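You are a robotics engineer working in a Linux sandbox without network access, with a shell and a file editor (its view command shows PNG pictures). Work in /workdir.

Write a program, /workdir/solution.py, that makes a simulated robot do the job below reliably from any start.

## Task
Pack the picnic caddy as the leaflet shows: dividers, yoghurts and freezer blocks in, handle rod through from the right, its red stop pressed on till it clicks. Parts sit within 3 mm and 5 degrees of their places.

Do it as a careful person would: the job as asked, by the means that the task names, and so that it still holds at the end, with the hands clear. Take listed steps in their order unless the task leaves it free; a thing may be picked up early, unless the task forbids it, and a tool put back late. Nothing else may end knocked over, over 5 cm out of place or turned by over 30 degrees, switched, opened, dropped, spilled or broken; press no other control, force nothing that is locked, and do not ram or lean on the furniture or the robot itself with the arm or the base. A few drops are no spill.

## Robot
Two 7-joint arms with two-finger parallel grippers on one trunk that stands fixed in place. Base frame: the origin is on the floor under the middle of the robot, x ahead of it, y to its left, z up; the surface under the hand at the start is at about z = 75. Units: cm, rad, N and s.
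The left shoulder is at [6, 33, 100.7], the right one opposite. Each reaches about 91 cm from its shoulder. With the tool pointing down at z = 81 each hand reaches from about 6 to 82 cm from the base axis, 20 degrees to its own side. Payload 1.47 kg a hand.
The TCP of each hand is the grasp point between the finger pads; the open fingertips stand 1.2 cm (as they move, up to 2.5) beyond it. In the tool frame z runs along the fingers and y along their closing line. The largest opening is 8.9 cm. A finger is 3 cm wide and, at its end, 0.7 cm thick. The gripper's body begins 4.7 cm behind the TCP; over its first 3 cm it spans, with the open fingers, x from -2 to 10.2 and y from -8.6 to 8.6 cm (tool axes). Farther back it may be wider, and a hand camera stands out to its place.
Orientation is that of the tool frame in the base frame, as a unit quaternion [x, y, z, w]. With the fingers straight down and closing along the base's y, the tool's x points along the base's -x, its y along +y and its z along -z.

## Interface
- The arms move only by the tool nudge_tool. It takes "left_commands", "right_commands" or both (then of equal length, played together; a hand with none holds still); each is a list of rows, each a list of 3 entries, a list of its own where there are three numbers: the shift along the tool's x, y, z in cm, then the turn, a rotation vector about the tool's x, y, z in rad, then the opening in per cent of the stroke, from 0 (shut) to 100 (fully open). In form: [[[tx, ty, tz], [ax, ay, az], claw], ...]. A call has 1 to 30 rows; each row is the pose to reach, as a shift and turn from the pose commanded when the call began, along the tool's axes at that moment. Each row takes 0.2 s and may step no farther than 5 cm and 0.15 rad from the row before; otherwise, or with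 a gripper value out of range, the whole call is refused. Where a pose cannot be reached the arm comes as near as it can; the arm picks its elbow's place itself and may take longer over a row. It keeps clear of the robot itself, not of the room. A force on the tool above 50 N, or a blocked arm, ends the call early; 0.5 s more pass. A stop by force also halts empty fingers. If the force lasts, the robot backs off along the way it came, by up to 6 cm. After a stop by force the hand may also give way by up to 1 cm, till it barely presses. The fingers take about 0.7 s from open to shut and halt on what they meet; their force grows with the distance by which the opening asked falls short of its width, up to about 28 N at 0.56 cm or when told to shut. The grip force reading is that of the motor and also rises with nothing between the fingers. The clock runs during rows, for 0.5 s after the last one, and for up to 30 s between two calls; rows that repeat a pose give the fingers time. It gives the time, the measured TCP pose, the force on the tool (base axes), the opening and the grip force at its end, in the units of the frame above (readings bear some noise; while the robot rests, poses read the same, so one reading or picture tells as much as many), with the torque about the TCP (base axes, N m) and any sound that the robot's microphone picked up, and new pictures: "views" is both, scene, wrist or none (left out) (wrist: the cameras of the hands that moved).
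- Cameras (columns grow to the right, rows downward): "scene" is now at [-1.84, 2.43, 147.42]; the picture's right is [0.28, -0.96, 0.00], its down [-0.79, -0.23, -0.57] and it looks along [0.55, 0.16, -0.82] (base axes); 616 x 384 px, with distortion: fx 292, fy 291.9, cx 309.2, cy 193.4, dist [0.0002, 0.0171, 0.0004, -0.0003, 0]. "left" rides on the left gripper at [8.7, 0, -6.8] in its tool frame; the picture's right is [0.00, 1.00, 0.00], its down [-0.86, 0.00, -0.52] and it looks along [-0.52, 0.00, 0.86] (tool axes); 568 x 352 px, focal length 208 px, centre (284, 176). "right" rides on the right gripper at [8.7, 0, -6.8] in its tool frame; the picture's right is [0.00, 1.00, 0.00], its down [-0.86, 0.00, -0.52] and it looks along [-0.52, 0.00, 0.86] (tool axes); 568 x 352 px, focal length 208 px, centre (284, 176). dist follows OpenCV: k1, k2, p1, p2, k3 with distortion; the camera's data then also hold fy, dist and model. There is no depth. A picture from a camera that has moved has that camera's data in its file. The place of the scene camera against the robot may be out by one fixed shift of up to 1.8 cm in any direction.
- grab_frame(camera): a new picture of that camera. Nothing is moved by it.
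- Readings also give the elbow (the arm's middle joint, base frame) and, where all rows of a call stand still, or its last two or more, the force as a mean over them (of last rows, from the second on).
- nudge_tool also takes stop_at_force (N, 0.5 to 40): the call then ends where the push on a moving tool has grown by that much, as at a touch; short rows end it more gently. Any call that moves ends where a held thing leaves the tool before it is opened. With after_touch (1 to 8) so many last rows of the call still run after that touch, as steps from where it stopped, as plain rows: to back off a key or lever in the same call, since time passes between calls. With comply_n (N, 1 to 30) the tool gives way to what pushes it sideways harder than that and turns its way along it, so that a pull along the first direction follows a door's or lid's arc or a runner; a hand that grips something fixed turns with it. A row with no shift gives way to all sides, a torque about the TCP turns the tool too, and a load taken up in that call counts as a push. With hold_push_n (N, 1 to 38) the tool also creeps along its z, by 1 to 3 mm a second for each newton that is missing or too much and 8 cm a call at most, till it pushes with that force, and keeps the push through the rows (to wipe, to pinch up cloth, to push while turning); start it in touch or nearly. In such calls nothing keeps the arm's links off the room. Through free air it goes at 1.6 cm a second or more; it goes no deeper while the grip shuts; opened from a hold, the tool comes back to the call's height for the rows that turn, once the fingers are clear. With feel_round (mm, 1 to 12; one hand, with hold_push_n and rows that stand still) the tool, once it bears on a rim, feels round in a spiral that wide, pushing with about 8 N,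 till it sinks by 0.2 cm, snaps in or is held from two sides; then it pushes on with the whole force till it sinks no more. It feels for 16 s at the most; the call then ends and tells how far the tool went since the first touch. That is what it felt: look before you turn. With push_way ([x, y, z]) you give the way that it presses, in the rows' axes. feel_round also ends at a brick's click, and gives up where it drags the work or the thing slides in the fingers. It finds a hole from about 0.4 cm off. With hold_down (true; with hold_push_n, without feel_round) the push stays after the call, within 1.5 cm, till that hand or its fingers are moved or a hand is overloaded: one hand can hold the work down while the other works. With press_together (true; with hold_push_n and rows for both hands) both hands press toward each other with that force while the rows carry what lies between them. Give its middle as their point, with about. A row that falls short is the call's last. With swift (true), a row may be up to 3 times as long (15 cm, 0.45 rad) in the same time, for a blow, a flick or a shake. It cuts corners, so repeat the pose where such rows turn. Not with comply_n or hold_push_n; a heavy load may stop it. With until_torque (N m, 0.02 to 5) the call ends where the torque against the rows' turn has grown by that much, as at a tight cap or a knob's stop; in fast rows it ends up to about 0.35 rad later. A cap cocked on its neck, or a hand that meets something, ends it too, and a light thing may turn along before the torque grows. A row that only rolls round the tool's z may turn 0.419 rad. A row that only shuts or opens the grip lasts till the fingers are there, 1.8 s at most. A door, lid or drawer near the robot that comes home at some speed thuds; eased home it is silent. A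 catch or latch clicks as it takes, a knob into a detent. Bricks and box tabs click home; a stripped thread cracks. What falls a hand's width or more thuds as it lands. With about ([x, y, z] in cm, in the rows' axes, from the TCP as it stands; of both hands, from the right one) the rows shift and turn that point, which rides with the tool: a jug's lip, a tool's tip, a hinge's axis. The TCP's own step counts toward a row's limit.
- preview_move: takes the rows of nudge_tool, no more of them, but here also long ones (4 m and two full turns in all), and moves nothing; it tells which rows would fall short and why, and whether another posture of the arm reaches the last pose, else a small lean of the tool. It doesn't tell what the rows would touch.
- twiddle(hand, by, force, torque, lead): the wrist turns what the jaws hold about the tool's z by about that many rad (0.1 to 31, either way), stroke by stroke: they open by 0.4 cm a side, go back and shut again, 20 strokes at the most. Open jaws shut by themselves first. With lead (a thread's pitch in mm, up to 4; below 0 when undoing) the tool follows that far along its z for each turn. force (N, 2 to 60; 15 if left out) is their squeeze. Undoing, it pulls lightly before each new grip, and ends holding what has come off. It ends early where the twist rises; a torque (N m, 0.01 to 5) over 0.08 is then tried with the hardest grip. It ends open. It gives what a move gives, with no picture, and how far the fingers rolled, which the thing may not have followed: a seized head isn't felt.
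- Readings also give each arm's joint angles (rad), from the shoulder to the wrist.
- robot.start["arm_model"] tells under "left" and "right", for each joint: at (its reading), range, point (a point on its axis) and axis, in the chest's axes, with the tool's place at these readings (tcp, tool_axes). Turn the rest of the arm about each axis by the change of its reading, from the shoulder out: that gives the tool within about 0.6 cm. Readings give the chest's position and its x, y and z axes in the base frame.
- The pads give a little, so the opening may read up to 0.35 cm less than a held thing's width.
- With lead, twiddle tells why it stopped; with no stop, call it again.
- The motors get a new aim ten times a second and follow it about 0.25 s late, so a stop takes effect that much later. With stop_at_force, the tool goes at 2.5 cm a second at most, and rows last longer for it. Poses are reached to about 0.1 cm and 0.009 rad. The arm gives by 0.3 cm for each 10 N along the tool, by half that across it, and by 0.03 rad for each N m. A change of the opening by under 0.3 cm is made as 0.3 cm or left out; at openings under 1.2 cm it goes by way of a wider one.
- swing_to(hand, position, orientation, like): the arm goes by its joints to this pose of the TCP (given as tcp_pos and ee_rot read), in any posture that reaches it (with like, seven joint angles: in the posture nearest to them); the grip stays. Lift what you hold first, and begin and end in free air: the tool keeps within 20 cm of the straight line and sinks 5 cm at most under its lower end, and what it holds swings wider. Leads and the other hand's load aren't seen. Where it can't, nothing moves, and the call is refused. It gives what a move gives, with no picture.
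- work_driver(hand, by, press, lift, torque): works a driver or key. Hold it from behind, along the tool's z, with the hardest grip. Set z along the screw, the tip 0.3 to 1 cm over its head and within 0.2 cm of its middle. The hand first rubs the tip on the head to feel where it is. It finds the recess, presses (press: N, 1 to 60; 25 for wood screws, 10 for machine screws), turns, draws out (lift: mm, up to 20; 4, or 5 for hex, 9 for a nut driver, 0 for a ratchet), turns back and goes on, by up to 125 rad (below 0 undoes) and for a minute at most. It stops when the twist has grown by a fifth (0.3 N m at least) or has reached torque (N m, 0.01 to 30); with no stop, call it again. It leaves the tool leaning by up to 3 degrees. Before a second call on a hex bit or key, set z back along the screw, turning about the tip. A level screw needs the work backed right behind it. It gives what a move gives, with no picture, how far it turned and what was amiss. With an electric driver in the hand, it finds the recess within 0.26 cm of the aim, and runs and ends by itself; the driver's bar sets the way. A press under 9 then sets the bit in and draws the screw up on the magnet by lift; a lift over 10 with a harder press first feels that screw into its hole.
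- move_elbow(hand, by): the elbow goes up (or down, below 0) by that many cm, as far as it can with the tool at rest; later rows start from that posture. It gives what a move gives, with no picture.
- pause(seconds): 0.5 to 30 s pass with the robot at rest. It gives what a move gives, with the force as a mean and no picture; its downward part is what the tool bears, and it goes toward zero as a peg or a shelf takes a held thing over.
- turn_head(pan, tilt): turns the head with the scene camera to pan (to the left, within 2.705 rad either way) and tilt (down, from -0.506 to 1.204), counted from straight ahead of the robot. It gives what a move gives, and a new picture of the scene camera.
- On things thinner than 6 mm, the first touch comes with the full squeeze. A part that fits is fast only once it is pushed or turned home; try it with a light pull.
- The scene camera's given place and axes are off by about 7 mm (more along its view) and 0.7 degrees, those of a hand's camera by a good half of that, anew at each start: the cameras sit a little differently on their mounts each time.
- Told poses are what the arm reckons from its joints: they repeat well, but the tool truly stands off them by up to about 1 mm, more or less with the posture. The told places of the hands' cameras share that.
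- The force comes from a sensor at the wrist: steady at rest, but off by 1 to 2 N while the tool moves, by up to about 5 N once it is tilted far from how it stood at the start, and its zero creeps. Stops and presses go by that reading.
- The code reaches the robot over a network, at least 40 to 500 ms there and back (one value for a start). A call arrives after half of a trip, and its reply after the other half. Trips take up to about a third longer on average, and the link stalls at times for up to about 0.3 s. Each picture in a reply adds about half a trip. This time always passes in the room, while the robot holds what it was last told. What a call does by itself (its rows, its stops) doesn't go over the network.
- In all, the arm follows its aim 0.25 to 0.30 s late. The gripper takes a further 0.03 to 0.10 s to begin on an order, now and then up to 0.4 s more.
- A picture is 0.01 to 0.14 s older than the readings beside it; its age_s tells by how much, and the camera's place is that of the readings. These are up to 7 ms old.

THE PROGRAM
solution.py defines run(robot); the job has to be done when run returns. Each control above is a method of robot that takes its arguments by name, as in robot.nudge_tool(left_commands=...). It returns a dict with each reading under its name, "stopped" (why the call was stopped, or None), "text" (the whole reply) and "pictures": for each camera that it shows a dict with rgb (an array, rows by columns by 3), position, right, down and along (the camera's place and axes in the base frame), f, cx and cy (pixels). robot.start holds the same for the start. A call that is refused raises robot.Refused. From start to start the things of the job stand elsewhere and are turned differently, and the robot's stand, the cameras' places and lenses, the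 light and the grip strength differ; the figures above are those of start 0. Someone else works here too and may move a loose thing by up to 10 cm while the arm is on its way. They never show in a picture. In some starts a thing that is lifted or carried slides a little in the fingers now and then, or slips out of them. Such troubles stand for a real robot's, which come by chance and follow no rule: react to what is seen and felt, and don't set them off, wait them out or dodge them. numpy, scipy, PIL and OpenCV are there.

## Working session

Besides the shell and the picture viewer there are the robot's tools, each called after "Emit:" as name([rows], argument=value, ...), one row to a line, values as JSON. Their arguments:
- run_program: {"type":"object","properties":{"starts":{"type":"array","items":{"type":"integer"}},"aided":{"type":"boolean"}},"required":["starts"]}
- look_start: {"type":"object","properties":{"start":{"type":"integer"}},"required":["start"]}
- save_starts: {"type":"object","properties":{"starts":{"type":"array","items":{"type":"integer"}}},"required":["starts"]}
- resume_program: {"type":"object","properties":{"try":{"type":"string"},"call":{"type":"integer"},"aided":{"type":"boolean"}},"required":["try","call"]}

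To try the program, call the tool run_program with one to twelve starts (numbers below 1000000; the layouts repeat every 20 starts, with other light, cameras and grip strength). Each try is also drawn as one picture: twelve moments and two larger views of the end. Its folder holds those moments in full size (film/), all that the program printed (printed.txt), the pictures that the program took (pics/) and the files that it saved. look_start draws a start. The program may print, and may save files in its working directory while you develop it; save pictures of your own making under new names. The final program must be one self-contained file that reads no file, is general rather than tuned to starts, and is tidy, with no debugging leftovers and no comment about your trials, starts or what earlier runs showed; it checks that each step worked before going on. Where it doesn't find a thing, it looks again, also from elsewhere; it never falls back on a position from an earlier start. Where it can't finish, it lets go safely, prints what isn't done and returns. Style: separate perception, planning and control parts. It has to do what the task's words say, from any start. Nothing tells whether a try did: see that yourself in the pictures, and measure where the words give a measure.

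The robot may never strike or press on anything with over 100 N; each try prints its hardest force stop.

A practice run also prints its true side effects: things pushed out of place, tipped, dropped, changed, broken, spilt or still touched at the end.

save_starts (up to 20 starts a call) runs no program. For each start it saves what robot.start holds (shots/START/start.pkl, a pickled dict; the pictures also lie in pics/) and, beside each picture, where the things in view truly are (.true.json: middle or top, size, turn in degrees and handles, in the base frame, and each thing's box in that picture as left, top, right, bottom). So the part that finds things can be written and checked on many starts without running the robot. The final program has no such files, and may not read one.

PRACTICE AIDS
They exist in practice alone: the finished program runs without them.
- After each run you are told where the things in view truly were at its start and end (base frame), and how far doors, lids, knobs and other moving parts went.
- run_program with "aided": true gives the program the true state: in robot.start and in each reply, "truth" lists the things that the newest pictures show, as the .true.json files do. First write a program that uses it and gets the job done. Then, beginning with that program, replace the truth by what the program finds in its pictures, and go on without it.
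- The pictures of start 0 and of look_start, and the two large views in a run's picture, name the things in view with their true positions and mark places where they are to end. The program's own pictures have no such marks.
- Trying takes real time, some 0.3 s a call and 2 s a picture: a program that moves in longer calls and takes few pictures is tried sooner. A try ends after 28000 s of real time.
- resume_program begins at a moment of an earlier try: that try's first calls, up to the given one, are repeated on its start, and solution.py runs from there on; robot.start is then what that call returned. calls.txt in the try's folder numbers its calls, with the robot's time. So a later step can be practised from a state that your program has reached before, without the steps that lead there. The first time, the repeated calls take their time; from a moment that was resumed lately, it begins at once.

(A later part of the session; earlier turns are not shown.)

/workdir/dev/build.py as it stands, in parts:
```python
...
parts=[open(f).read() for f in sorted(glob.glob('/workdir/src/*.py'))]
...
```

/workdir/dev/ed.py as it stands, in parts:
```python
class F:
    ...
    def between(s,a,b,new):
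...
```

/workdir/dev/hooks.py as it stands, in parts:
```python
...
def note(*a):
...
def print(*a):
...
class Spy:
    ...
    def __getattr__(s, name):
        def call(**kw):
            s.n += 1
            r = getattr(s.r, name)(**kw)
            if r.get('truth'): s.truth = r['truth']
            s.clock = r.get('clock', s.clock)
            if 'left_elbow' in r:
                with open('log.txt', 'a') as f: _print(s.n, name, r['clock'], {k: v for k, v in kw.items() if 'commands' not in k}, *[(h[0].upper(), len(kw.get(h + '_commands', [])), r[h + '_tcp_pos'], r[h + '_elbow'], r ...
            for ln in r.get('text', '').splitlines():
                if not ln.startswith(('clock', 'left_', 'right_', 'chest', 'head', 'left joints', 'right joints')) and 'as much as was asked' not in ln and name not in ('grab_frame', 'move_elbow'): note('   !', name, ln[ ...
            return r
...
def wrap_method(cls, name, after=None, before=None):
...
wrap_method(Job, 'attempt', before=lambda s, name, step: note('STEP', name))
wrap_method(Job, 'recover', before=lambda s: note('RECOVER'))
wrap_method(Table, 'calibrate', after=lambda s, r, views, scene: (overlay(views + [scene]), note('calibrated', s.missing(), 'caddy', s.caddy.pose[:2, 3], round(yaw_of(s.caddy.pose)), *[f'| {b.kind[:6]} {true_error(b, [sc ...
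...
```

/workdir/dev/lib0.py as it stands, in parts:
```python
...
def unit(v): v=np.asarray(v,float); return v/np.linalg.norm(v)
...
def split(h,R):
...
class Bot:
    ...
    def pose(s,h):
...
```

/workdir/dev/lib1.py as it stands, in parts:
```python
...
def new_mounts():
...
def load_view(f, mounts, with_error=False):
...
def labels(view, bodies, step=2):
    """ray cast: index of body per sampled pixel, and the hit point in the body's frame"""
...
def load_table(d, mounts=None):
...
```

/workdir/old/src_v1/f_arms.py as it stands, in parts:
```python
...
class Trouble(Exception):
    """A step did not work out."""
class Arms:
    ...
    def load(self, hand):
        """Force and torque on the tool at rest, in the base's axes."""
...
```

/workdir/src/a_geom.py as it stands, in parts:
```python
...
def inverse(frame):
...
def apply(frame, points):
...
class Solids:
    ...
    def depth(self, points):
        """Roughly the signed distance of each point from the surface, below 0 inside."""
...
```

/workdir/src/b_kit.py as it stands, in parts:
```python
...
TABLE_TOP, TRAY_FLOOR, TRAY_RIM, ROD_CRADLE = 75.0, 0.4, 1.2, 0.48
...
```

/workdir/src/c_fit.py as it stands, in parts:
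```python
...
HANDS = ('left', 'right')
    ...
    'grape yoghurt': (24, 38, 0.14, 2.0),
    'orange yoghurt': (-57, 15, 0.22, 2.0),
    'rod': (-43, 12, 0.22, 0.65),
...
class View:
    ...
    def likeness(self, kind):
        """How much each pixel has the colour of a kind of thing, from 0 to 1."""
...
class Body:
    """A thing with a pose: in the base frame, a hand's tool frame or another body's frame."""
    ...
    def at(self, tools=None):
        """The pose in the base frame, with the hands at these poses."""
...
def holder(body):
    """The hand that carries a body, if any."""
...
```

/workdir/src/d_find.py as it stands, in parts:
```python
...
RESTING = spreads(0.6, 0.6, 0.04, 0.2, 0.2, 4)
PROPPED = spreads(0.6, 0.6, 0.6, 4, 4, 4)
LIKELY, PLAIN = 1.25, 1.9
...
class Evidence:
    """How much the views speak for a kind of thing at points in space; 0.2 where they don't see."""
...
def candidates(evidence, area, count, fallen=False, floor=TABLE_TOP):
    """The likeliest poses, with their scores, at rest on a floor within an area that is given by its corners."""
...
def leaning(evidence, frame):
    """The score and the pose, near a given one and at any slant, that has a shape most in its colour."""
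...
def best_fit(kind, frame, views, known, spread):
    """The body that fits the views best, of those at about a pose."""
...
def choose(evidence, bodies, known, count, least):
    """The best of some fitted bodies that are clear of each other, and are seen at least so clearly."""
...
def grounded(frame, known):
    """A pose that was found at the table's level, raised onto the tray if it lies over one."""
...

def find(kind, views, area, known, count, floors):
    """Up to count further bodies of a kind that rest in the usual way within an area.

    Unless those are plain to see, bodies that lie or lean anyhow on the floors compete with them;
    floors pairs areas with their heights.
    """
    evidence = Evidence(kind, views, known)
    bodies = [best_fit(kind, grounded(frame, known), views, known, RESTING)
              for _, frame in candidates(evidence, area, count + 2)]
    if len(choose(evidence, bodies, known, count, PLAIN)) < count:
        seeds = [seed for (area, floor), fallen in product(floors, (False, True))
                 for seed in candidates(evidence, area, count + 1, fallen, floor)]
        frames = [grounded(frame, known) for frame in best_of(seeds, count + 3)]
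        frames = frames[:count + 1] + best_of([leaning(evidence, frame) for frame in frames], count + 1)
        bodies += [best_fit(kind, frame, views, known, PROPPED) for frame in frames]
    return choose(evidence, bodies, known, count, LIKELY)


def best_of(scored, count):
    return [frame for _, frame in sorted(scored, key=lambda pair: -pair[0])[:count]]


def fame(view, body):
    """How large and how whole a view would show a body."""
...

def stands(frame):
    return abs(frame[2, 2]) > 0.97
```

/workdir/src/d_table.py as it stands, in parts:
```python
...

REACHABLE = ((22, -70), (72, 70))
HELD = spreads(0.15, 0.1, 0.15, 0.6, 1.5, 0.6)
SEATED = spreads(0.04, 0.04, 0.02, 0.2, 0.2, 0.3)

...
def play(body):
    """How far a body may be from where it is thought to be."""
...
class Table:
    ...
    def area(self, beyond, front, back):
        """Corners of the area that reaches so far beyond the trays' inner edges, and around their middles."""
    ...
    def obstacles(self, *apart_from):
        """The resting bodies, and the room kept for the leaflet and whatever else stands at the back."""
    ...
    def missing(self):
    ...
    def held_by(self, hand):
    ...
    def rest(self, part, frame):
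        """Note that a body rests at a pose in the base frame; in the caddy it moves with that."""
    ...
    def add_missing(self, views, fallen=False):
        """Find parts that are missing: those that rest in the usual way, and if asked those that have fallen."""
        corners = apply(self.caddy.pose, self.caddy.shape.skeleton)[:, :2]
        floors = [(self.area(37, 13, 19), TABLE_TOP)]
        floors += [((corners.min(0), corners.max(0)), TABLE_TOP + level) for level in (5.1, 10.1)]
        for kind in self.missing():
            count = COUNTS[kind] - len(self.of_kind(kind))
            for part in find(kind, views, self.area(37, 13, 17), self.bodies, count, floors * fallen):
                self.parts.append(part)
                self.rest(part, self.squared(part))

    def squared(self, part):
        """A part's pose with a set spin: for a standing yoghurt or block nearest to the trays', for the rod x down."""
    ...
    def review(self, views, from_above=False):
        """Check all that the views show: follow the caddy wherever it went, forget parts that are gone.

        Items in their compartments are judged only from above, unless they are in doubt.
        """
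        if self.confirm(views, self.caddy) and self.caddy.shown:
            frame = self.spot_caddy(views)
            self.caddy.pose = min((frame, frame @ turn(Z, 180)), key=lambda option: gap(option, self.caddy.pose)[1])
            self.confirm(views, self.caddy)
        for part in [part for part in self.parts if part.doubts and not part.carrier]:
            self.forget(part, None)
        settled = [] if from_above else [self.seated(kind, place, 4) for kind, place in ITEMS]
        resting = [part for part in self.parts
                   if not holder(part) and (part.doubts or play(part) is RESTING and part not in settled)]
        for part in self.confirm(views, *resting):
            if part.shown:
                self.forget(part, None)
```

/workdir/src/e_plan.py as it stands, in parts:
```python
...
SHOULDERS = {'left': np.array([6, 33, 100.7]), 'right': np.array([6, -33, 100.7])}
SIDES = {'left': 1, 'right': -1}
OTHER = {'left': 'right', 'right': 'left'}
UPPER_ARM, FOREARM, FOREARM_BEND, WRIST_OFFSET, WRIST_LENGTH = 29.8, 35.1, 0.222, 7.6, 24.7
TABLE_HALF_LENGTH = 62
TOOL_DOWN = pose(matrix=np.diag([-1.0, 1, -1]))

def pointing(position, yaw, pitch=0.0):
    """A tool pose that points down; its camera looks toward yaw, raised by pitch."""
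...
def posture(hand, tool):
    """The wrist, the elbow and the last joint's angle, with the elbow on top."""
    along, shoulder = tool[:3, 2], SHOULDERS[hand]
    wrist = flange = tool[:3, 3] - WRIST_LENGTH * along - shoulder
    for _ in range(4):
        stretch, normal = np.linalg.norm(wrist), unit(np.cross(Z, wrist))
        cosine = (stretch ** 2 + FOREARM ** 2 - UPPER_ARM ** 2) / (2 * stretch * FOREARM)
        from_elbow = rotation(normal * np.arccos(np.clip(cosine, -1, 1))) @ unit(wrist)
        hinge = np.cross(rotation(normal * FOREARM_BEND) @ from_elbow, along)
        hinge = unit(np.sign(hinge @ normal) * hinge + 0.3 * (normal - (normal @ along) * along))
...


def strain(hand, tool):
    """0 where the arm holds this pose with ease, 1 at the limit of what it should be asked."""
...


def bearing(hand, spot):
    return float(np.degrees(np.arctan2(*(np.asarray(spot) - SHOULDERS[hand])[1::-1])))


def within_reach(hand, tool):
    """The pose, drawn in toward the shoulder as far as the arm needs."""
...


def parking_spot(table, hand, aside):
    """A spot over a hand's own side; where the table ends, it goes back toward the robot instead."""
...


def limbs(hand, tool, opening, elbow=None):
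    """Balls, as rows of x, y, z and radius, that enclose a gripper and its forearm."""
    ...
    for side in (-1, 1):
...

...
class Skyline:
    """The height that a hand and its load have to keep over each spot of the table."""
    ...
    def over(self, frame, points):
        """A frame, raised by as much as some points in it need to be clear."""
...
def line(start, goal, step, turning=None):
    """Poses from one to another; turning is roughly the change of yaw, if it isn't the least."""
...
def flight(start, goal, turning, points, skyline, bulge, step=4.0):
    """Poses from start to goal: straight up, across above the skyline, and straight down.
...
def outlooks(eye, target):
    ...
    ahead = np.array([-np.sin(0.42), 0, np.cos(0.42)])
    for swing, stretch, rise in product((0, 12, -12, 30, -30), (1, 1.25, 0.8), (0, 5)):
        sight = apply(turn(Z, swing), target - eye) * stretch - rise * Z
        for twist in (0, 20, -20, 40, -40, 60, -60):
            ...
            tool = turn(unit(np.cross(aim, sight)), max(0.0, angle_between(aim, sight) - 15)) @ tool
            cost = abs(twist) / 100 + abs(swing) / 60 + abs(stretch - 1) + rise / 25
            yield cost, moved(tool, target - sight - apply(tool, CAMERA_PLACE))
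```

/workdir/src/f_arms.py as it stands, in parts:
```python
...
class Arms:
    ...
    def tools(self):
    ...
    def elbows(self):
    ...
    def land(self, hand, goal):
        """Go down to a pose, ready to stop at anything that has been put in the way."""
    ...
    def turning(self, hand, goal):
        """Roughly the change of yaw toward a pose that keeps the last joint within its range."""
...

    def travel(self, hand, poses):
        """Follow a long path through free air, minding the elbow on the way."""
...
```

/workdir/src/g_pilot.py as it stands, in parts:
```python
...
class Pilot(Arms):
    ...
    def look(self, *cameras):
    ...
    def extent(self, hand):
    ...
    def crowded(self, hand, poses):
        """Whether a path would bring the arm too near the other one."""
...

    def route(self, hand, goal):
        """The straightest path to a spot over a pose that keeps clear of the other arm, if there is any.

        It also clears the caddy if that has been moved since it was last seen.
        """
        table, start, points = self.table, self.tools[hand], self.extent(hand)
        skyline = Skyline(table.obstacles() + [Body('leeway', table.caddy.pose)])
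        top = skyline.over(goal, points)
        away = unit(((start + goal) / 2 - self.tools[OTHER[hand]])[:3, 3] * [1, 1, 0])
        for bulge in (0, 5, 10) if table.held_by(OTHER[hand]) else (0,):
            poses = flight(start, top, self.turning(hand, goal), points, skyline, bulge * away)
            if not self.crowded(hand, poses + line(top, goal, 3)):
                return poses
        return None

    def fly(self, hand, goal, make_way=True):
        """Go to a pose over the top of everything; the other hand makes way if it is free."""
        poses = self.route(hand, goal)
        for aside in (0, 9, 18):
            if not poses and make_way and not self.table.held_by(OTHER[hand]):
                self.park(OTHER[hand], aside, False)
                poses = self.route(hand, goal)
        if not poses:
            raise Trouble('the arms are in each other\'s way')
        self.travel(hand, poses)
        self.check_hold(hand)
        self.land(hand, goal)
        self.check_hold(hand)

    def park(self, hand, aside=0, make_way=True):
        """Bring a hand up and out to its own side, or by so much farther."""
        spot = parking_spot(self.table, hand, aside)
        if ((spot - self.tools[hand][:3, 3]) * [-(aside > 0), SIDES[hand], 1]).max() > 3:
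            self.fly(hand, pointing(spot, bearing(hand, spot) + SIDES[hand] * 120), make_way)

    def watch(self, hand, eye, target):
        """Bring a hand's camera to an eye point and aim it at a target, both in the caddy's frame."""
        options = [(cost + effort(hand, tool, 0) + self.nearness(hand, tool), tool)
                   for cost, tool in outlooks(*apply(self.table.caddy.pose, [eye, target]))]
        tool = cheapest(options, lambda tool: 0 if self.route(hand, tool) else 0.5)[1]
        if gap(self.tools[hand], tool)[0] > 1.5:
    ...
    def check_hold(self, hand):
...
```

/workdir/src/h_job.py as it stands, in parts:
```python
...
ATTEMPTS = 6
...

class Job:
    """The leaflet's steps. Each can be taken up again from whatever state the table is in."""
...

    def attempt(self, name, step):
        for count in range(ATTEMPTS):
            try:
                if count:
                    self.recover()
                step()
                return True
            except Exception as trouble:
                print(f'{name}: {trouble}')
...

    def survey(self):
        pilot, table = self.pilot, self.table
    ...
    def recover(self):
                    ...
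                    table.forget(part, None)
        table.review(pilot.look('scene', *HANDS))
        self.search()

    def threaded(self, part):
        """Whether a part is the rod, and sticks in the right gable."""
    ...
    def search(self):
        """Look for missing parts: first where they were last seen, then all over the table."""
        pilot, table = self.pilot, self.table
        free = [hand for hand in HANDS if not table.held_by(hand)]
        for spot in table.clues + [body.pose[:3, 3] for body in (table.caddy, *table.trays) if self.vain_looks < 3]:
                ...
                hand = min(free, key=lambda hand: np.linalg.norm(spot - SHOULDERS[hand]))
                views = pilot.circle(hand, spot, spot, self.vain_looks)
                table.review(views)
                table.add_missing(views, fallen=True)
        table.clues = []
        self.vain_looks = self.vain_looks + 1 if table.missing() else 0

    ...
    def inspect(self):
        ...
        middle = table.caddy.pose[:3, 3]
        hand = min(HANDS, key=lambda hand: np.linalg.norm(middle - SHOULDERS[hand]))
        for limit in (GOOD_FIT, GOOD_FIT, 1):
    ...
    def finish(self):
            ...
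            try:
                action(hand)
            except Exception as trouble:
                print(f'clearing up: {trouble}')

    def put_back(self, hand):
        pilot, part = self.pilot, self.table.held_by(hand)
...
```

View /tmp/m.png

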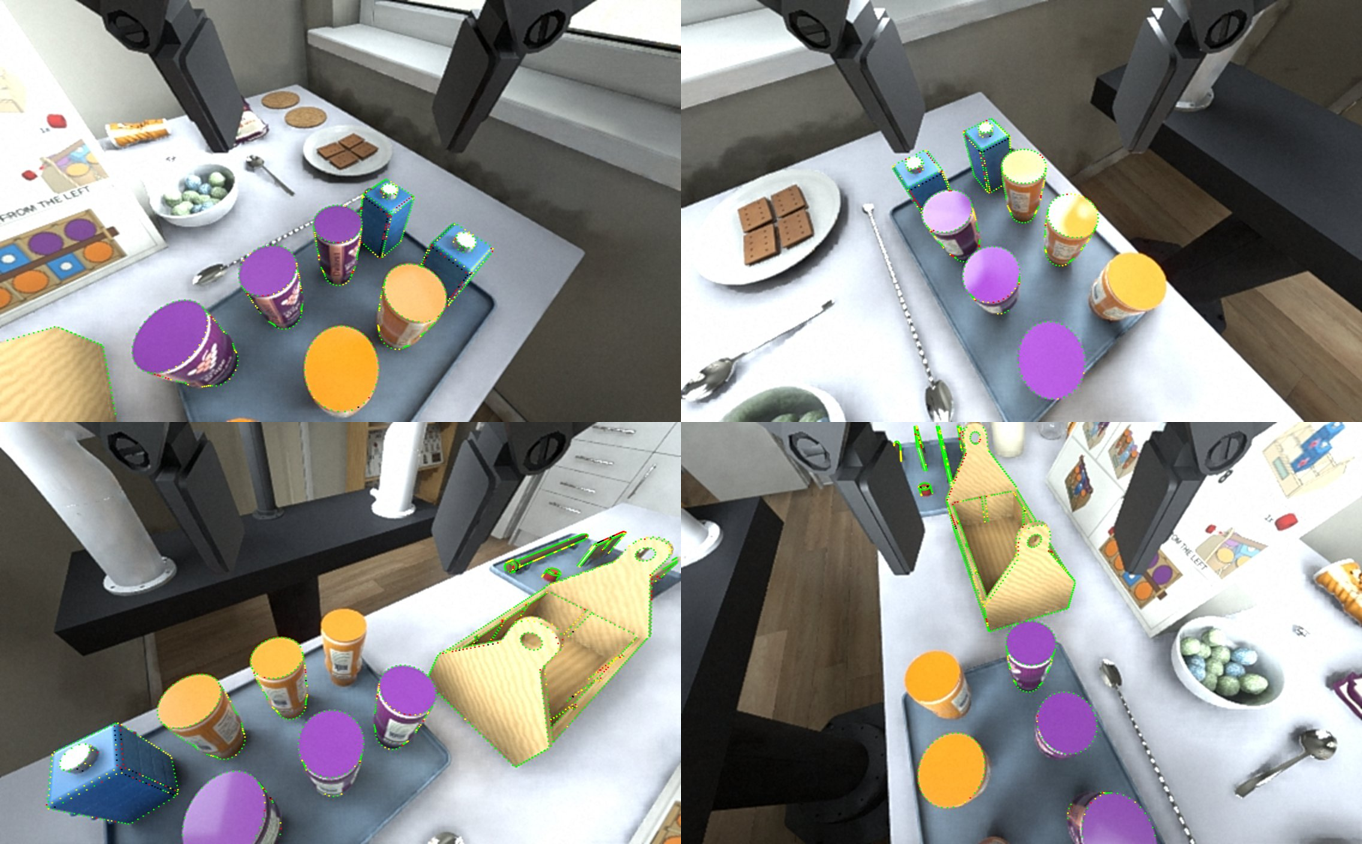

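```bash
cd /workdir; cat > dev/k12.py <<'EOF'
exec(open('/workdir/dev/lib1.py').read())
for dd in sorted(glob.glob('/workdir/runs/02[78]_*')):
    n = int([l for l in open(dd + '/notes.txt') if 'calibrated' in l][0].split()[0])
    fs = sorted(glob.glob(dd + '/v*.pkl')); M = new_mounts()
    after = load_view([f for f in fs if int(f[-8:-4]) > n][0], M, True); T = load_table(after.d, M)
    out = {}
    for f in [f for f in fs if int(f[-8:-4]) < n][3:11]:
        v = load_view(f, M); v.mount.gains = v.d['gains']
        lab, hit, px = labels(v, T.bodies, 3)
        logs = np.log(cv2.GaussianBlur(v.rgb.astype('f4'), (0, 0), 0.7) * v.mount.gains + 12)[::3, ::3]
        r, b = logs[..., 0] - logs[..., 1], logs[..., 2] - logs[..., 1]
        for i, B in enumerate(T.bodies):
            m = cv2.erode((lab == i).astype('u1'), np.ones((3, 3))) > 0
            for part, mm in (('lid', m & (hit[..., 2] > 4.85)), ('side', m & (hit[..., 2] < 4.5))) if 'yog' in B.kind else (('all', m),):
                out.setdefault((B.kind, part), []).append(np.c_[np.degrees(np.arctan2(b, r))[mm], np.hypot(r, b)[mm], v.likeness(B.kind)[::3, ::3][mm]])
    s = dd[-3:]
    for k in (('orange yoghurt', 'lid'), ('orange yoghurt', 'side'), ('grape yoghurt', 'lid'), ('caddy', 'all')):
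        a = np.vstack(out[k]); s += f" | {k[0][:2]} {k[1]} h{np.percentile(a[:, 0], [10, 50, 90]).round().astype(int)} d{np.percentile(a[:, 1], [10, 90]).round(1)} {a[:, 2].mean():.2f}"
    print(s, '|', *[f'{k[0][:3]} {np.vstack(out[k])[:, 2].mean():.2f}' for k in out if k[1] == 'all' and k[0] != 'caddy' and len(np.vstack(out[k]))], flush=True)
EOF
export OMP_NUM_THREADS=1 OPENBLAS_NUM_THREADS=1; python dev/k12.py
```

```text
100 | or lid h[-70 -65 -45] d[0.3 1.4] 0.89 | or side h[-78 -57 -45] d[0.1 0.9] 0.69 | gr lid h[49 49 52] d[0.3 1. ] 1.00 | ca all h[-73 -63 -60] d[0.3 0.6] 0.87 | tra 0.96 fre 0.84 lon 0.97 sho 0.99 rod 1.00 sto 1.00
103 | or lid h[-71 -68 -56] d[0.4 1.4] 0.85 | or side h[-65 -52 -40] d[0.1 0.8] 0.58 | gr lid h[47 49 51] d[0.3 1. ] 0.97 | ca all h[-66 -63 -59] d[0.4 0.5] 0.97 | tra 0.94 fre 0.82 lon 1.00 sho 0.92 rod 1.00 sto 0.98
105 | or lid h[-69 -62 -50] d[0.5 1.3] 0.96 | or side h[-78 -59 -47] d[0.1 0.9] 0.63 | gr lid h[49 50 54] d[0.2 0.9] 0.94 | ca all h[-67 -62 -59] d[0.4 0.6] 0.98 | tra 0.91 fre 0.88 lon 0.95 sho 0.72 rod 1.00 sto 1.00
106 | or lid h[-66 -61 -52] d[0.4 1.1] 0.98 | or side h[-90 -57 -46] d[0.1 0.7] 0.58 | gr lid h[49 50 52] d[0.2 0.9] 0.95 | ca all h[-72 -63 -60] d[0.3 0.5] 0.89 | tra 0.99 fre 0.87 lon 1.00 sho 0.98 rod 1.00 sto 1.00
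111 | or lid h[-68 -66 -44] d[0.3 1.3] 0.91 | or side h[-71 -56 -44] d[0.1 0.9] 0.68 | gr lid h[39 50 54] d[0.2 1. ] 0.92 | ca all h[-66 -63 -59] d[0.4 0.5] 0.96 | tra 0.90 fre 0.81 lon 1.00 sho 0.87 rod 0.99 sto 0.95
114 | or lid h[-71 -68 -43] d[0.3 1.4] 0.78 | or side h[-96 -60 -46] d[0.1 0.8] 0.58 | gr lid h[49 50 55] d[0.2 1. ] 0.91 | ca all h[-70 -62 -59] d[0.3 0.6] 0.89 | tra 0.83 fre 0.79 lon 0.98 sho 0.86 rod 1.00 sto 1.00
116 | or lid h[-73 -71 -55] d[0.6 1.6] 0.64 | or side h[-85 -60 -49] d[0.1 0.9] 0.66 | gr lid h[49 49 53] d[0.3 1. ] 0.98 | ca all h[-79 -62 -59] d[0.3 0.6] 0.83 | tra 0.88 fre 0.82 lon 0.99 sho 0.79 rod 1.00 sto 1.00
118 | or lid h[-71 -69 -56] d[0.6 1.4] 0.87 | or side h[-65 -51 -41] d[0.1 0.8] 0.59 | gr lid h[49 49 51] d[0.4 1. ] 0.99 | ca all h[-66 -63 -59] d[0.4 0.6] 0.96 | tra 0.95 fre 0.83 lon 1.00 sho 0.86 rod 1.00 sto 1.00
121 | or lid h[-71 -65 -50] d[0.4 1.4] 0.89 | or side h[-73 -57 -46] d[0.1 0.9] 0.70 | gr lid h[49 50 54] d[0.3 1. ] 0.99 | ca all h[-67 -63 -60] d[0.4 0.6] 0.98 | tra 0.89 fre 0.83 lon 1.00 sho 0.72 rod 1.00 sto 1.00
122 | or lid h[-78 -72 -58] d[0.3 1.3] 0.57 | or side h[-61 -48 -36] d[0.1 0.7] 0.43 | gr lid h[47 50 51] d[0.3 1. ] 0.97 | ca all h[-76 -63 -60] d[0.3 0.6] 0.85 | tra 0.93 fre 0.88 lon 1.00 sho 0.82 rod 1.00 sto 1.00
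124 | or lid h[-70 -68 -48] d[0.3 1.3] 0.91 | or side h[-88 -58 -46] d[0.1 0.9] 0.63 | gr lid h[49 50 51] d[0.4 1. ] 1.00 | ca all h[-67 -62 -58] d[0.3 0.6] 0.90 | tra 0.97 fre 0.87 lon 0.97 sho 0.99 rod 1.00 sto 0.98
127 | or lid h[-69 -66 -48] d[0.2 1.2] 0.92 | or side h[-87 -59 -48] d[0.1 0.8] 0.65 | gr lid h[49 50 54] d[0.2 0.9] 0.97 | ca all h[-79 -64 -60] d[0.3 0.6] 0.82 | tra 0.95 fre 0.87 lon 0.99 sho 0.98 rod 1.00 sto 1.00
129 | or lid h[-72 -68 -50] d[0.4 1.5] 0.85 | or side h[-66 -53 -40] d[0.1 0.8] 0.56 | gr lid h[49 49 51] d[0.3 1. ] 0.98 | ca all h[-66 -63 -59] d[0.4 0.6] 0.96 | tra 0.91 fre 0.85 lon 1.00 sho 0.60 rod 0.99 sto 0.96
134 | or lid h[-67 -61 -37] d[0.2 1.2] 0.81 | or side h[-91 -59 -48] d[0.1 0.8] 0.60 | gr lid h[49 50 56] d[0.2 0.8] 0.95 | ca all h[-65 -63 -60] d[0.4 0.5] 0.99 | tra 0.95 fre 0.82 lon 1.00 sho 0.96 rod 1.00 sto 1.00
```

```bash
cd /workdir; cp -r src old/src_028; python - <<'EOF'
import sys; sys.path.insert(0,'dev'); from ed import F
with F('src/c_fit.py') as f:
    f.sub("'orange yoghurt': (-57, 15, 0.22, 2.0)", "'orange yoghurt': (-59, 21, 0.22, 2.0)")
with F('src/d_find.py') as f:
    f.between("def find(kind", "def best_of", '''def find(kind, views, area, known, count, floors, credible):
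    """Up to count further credible bodies of a kind that rest in the usual way within an area.

    Unless those are plain to see, bodies that lie or lean anyhow on the floors compete with them;
    floors pairs areas with their heights.
    """
    def fitted(frames, spread):
        return [body for body in (best_fit(kind, frame, views, known, spread) for frame in frames) if credible(body)]

    evidence = Evidence(kind, views, known)
    bodies = fitted([grounded(frame, known) for _, frame in candidates(evidence, area, count + 3)], RESTING)
    if len(choose(evidence, bodies, known, count, PLAIN)) < count:
        seeds = [seed for (area, floor), fallen in product(floors, (False, True))
                 for seed in candidates(evidence, area, count + 1, fallen, floor)]
        frames = [grounded(frame, known) for frame in best_of(seeds, count + 3)]
        bodies += fitted(frames[:count + 1] + best_of([leaning(evidence, frame) for frame in frames], count + 1), PROPPED)
    return choose(evidence, bodies, known, count, LIKELY)


''')
    f.sub('''def stands(frame):''', '''def near_by(views, body):
    """Whether any of the views is near enough to judge a part."""
    return max(fame(view, body) for view in views) > 1 / 48


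def stands(frame):''')
with F('src/d_table.py') as f:
    f.sub("REACHABLE = ((22, -70), (72, 70))\n", "REACHABLE = ((22, -70), (72, 70))\nTABLE_FRONT = 13\n")
    f.sub("floors = [(self.area(37, 13, 19), TABLE_TOP)]", "floors = [(self.area(37, TABLE_FRONT, 19), TABLE_TOP)]")
    f.sub('''            for part in find(kind, views, self.area(37, 13, 17), self.bodies, count, floors * fallen):
                self.parts.append(part)
                self.rest(part, self.squared(part))
''', '''            for part in find(kind, views, self.area(37, TABLE_FRONT, 17), self.bodies, count, floors * fallen,
                             lambda body: near_by(views, body) and self.bears(body)):
                self.parts.append(part)
                self.rest(part, self.squared(part))

    def bears(self, body):
        """Whether a body would be on the table or on something else, rather than in the air."""
        points = apply(body.pose, body.shape.skeleton)
        gaps = [other.shape.depth(apply(inverse(other.at()), points)).min() for other in self.obstacles()]
        over_the_table = (inverse(self.frame) @ body.pose)[1, 3] > -TABLE_FRONT
        return over_the_table and min(points[:, 2].min() - TABLE_TOP, *gaps) < 0.9
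''')
    f.sub('''        resting = [part for part in self.parts
                   if not holder(part) and (part.doubts or play(part) is RESTING and part not in settled)]
''', '''        resting = [part for part in self.parts if not holder(part) and near_by(views, part)
                   and (part.doubts or play(part) is RESTING and part not in settled)]
''')
with F('src/f_arms.py') as f:
    f.sub('''    def travel(self, hand, poses):''', '''    def wound_up(self, hand):
        """Whether the shoulder has turned to its end, as it may when the elbow passes over it."""
        return abs(self.state[f'{hand}_joint angles'][0]) > 2.8

    def unwind(self, hand):
        """Turn the shoulder back, with the hand in open air."""
        position, orientation, angles = (self.state[f'{hand}_{key}'] for key in ('tcp_pos', 'ee_rot', 'joint angles'))
        like = [-float(np.radians(bearing(hand, position))), 0.0, 0.0, *angles[3:]]
        self.note(self.robot.swing_to(hand=hand, position=position, orientation=orientation, like=like))

    def travel(self, hand, poses):''')
with F('src/e_plan.py') as f:
    f.between("def parking_spot", "def limbs", '''def parking_pose(table, hand, aside):
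    """A pose over a hand's own side; where the table ends, it goes back toward the robot instead."""
    x, y, _ = table.trays[HANDS.index(hand)].pose[:3, 3]
    spot = np.array([np.clip(x, 40, 48), SIDES[hand] * max(abs(y) + 8, 35 + aside), TABLE_TOP + 29])
    beyond = max(0.0, abs(apply(inverse(table.frame), spot)[0]) - TABLE_HALF_LENGTH)
    spot -= [min(beyond, 10), SIDES[hand] * beyond, 0]
    return pointing(spot, bearing(hand, spot) + SIDES[hand] * 120)


''')
with F('src/g_pilot.py') as f:
    f.between("    def route(self", "    def watch(", '''    def route(self, hand, goal):
        """The straightest path to a spot over a pose that keeps clear of the other arm, if there is any.

        If the arm reaches high enough, it also clears a caddy that has been moved since it was last seen.
        """
        table, start, points = self.table, self.tools[hand], self.extent(hand)
        away = unit(((start + goal) / 2 - self.tools[OTHER[hand]])[:3, 3] * [1, 1, 0])
        for leeway in ([Body('leeway', table.caddy.pose)], []):
            skyline = Skyline(table.obstacles() + leeway)
            top = skyline.over(goal, points)
            for bulge in (0, 5, 10) if table.held_by(OTHER[hand]) else (0,):
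                poses = flight(start, top, self.turning(hand, goal), points, skyline, bulge * away)
                reached = not leeway or max(stretch(hand, frame) for frame in poses) < LONGEST_STRETCH
                if reached and not self.crowded(hand, poses + line(top, goal, 3)):
                    return poses
            if reached:
                break
        return None

    def cross(self, hand, goal, make_way):
        """Go to a spot over a pose; the other hand makes way if it is free."""
        poses = self.route(hand, goal)
        for aside in (0, 9, 18):
            if not poses and make_way and not self.table.held_by(OTHER[hand]):
                self.park(OTHER[hand], aside, False)
                poses = self.route(hand, goal)
        if not poses:
            raise Trouble('the arms are in each other\\'s way')
        self.travel(hand, poses)
        self.check_hold(hand)

    def fly(self, hand, goal, make_way=True):
        """Go to a pose over the top of everything."""
        if self.wound_up(hand):
            self.cross(hand, parking_pose(self.table, hand, 0), make_way)
            self.unwind(hand)
        self.cross(hand, goal, make_way)
        self.land(hand, goal)
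        self.check_hold(hand)

    def park(self, hand, aside=0, make_way=True):
        """Bring a hand up and out to its own side, or by so much farther."""
        goal = parking_pose(self.table, hand, aside)
        if ((goal - self.tools[hand])[:3, 3] * [-(aside > 0), SIDES[hand], 1]).max() > 3:
            self.fly(hand, goal, make_way)

''')
with F('src/e_plan.py') as f:
    f.sub("TABLE_HALF_LENGTH = 62\n", "EASY_STRETCH, LONGEST_STRETCH = 58.0, 63.3\nTABLE_HALF_LENGTH = 62\n")
    f.between("def strain(hand", "def bearing", '''def stretch(hand, tool):
    return float(np.linalg.norm(posture(hand, tool)[0] - SHOULDERS[hand]))


def strain(hand, tool):
    """0 where the arm holds this pose with ease, 1 at the limit of what it should be asked."""
    wrist, _, roll = posture(hand, tool)
    span, overhang = np.linalg.norm(wrist - SHOULDERS[hand]), np.linalg.norm((wrist - SHOULDERS[hand])[:2])
    return max(0.0, (span - EASY_STRETCH) / (LONGEST_STRETCH - EASY_STRETCH), (26 - span) / 10, (14 - overhang) / 10,
               (abs(roll) - 125) / 35)


''')
    f.sub('''        stretch, normal = np.linalg.norm(wrist), unit(np.cross(Z, wrist))
        cosine = (stretch ** 2 + FOREARM ** 2 - UPPER_ARM ** 2) / (2 * stretch * FOREARM)''', '''        span, normal = np.linalg.norm(wrist), unit(np.cross(Z, wrist))
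        cosine = (span ** 2 + FOREARM ** 2 - UPPER_ARM ** 2) / (2 * span * FOREARM)''')
    f.sub("for swing, stretch, rise in product", "for swing, scale, rise in product"); f.sub("target - eye) * stretch - rise", "target - eye) * scale - rise"); f.sub("abs(stretch - 1)", "abs(scale - 1)")
with F('src/h_job.py') as f:
    f.between("    def attempt(self", "    def survey", '''    def attempt(self, name, step):
        for _ in range(ATTEMPTS):
            if succeeds(name, step):
                return True
            succeeds('recover', self.recover)
        return False

''')
    f.sub('''class Job:''', '''def succeeds(name, action):
    """Carry out an action; if anything goes wrong, say what."""
    try:
        action()
    except Exception as trouble:
        print(f'{name}: {trouble}')
        return False
    return True


class Job:''')
    f.sub('''        table.review(pilot.look('scene', *HANDS))
        self.search()
''', '''        table.review(pilot.look('scene', *HANDS))
        if not any(map(table.held_by, HANDS)):
            self.search()
''')
    f.between("        free = [hand for hand in HANDS if not table.held_by(hand)]", "                views = pilot.circle", '''        spots = table.clues + [body.pose[:3, 3] for body in (table.caddy, *table.trays) if self.vain_looks < 3]
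        table.clues = []
        for spot in spots:
            if table.missing():
                hand = nearer_hand(spot)
''')
    f.sub('''                table.add_missing(views, fallen=True)
        table.clues = []
''', '''                table.add_missing(views, fallen=True)
        table.clues = table.clues if table.missing() else []
''')
    f.sub("hand = min(HANDS, key=lambda hand: np.linalg.norm(middle - SHOULDERS[hand]))", "hand = nearer_hand(middle)")
    f.sub('''            try:
                action(hand)
            except Exception as trouble:
                print(f'clearing up: {trouble}')
''', '''            succeeds('clear up', partial(action, hand))
''')
with F('src/e_plan.py') as f:
    f.sub("def within_reach(", '''def nearer_hand(spot):
    return min(HANDS, key=lambda hand: np.linalg.norm(spot - SHOULDERS[hand]))


def within_reach(''')
with F('dev/hooks.py') as f:
    f.sub("r[h + '_joint angles'][6],", "r[h + '_joint angles'][:3], r[h + '_joint angles'][6],")
    f.sub("wrap_method(Job, 'recover'", "wrap_method(Pilot, 'unwind', before=lambda s, h: note('UNWIND', h, s.state[h + '_joint angles']), after=lambda s, r, h: note('  unwound', s.state[h + '_joint angles']))\nwrap_method(Job, 'recover'")
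EOF
grep -n "parking_spot" src/*.py dev/*.py; cat > dev/t_unwind.py <<'EOF'

def run(robot):
    global SPY
    SPY = Spy(robot)
    import pickle
    src = open('/workdir/dev/lib1.py').read().split('def load_table')[1].split('def true_err')[0]
    exec('def load_table' + src, globals())
    J = Job(SPY); T = load_table(pickle.load(open('/workdir/runs/028_start124/v0238.pkl', 'rb')))
    J.table = J.pilot.table = T; P = J.pilot
    print(P.state['left_joint angles'], P.state['right_joint angles'])
    P.fly('left', pointing((49.5, -21.5, 92), 90, 12))
    print(P.state['left_joint angles'], P.elbows['left'], posture('left', P.tools['left'])[1])
EOF
python dev/build.py hooks.py t_unwind.py
```

```text
2582 lines
```

Emit:
resume_program(try="028_start124", call=244, aided=true)

```text
start 124: the program crashed; ended at 449 s after 0 calls; force stops 0; side effects: none; picture: runs/029_start124/film.png
truly, at the start (base frame, cm): wooden picnic caddy middle [58.8, 16.9, 82.8], turned -170.0 degrees; short divider middle [56.6, 64.2, 77.8], turned -89.0 degrees; short divider middle [57.0, 49.4, 77.8], turned -89.0 degrees; short divider middle [51.6, 64.1, 77.8], turned -89.0 degrees; long divider middle [61.6, 57.0, 77.8], turned -89.0 degrees; handle rod middle [46.4, 56.6, 77.0], turned -73.0 degrees; sealed grape yoghurt middle [59.1, 1.4, 80.3], turned -90.0 degrees; sealed grape yoghurt middle [59.1, -6.2, 80.3], turned -90.0 degrees; sealed grape yoghurt middle [59.1, -13.8, 80.3], turned -90.0 degrees; blue freezer block middle [59.1, -21.4, 80.2], turned -90.0 degrees; sealed orange yoghurt middle [49.9, 1.4, 80.3], turned -90.0 degrees; sealed orange yoghurt middle [49.9, -6.2, 80.3], turned -90.0 degrees; sealed orange yoghurt middle [49.9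, -13.8, 80.3], turned -90.0 degrees; blue freezer block middle [49.9, -21.4, 80.2], turned -90.0 degrees; red end stop middle [51.6, 49.3, 76.3], turned -89.0 degrees; right caddy tray middle [54.5, -10.0, 75.6], turned -90.0 degrees
truly, at the end (base frame, cm): wooden picnic caddy middle [58.8, 19.9, 82.8], turned -90.0 degrees; short divider middle [58.8, 19.9, 78.1], turned 0.0 degrees; short divider middle [58.8, 25.6, 78.1], turned 0.0 degrees; short divider middle [58.8, 14.2, 78.1], turned 0.0 degrees; long divider middle [58.8, 19.9, 78.1], turned 90.0 degrees; handle rod middle [46.4, 56.6, 77.0], turned -139.0 degrees; sealed grape yoghurt middle [59.1, 1.4, 80.3], turned -90.0 degrees; sealed grape yoghurt middle [59.1, -6.2, 80.3], turned -90.0 degrees; sealed grape yoghurt middle [59.1, -13.8, 80.3], turned -90.0 degrees; blue freezer block middle [59.1, -21.4, 80.2], turned -90.0 degrees; sealed orange yoghurt middle [49.9, 1.4, 80.3], turned -90.0 degrees; sealed orange yoghurt middle [49.9, -6.2, 80.3], turned -90.0 degrees; sealed orange yoghurt middle [49.9, -13.8, 80.3], turned -90.0 degrees; blue freezer block middle [49.9, -21.4, 80.2], turned -90.0 degrees; red end stop middle [51.6, 49.3, 76.3], turned -88.0 degrees; caddy leaflet middle [85.5, 20.5, 88.3], turned -90.0 degrees
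Traceback (most recent call last):
  File "solution.py", line 2580, in run
    print(P.state['left_joint angles'], P.state['right_joint angles'])
    ~~~~~^^^^^^^^^^^^^^^^^^^^^^^^^^^^^^^^^^^^^^^^^^^^^^^^^^^^^^^^^^^^^
  File "solution.py", line 2469, in print
    if a not in SAID: _print(f'[{SPY.n}]', *[str(x)[:130] for x in a])
       ^^^^^^^^^^^^^
TypeError: unhashable type: 'list'
```

```bash
cd /workdir && cat dev/t_unwind.py && wc -l src/*.py && cat dev/build.py
```

```text
def run(robot):
    global SPY
    SPY = Spy(robot)
    import pickle
    src = open('/workdir/dev/lib1.py').read().split('def load_table')[1].split('def true_err')[0]
    exec('def load_table' + src, globals())
    J = Job(SPY); T = load_table(pickle.load(open('/workdir/runs/028_start124/v0238.pkl', 'rb')))
    J.table = J.pilot.table = T; P = J.pilot
    print(P.state['left_joint angles'], P.state['right_joint angles'])
    P.fly('left', pointing((49.5, -21.5, 92), 90, 12))
    print(P.state['left_joint angles'], P.elbows['left'], posture('left', P.tools['left'])[1])
   205 src/a_geom.py
   154 src/b_kit.py
   344 src/c_fit.py
   237 src/d_find.py
   245 src/d_table.py
   206 src/e_plan.py
   311 src/e_ways.py
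   123 src/f_arms.py
   211 src/g_pilot.py
   419 src/h_job.py
  2455 total
import sys,glob
parts=[open(f).read() for f in sorted(glob.glob('/workdir/src/*.py'))]
parts+=[open('/workdir/dev/'+f).read() for f in sys.argv[1:]]
s=''.join(parts); compile(s,'solution.py','exec'); open('/workdir/solution.py','w').write(s); print(len(s.splitlines()),'lines')
```

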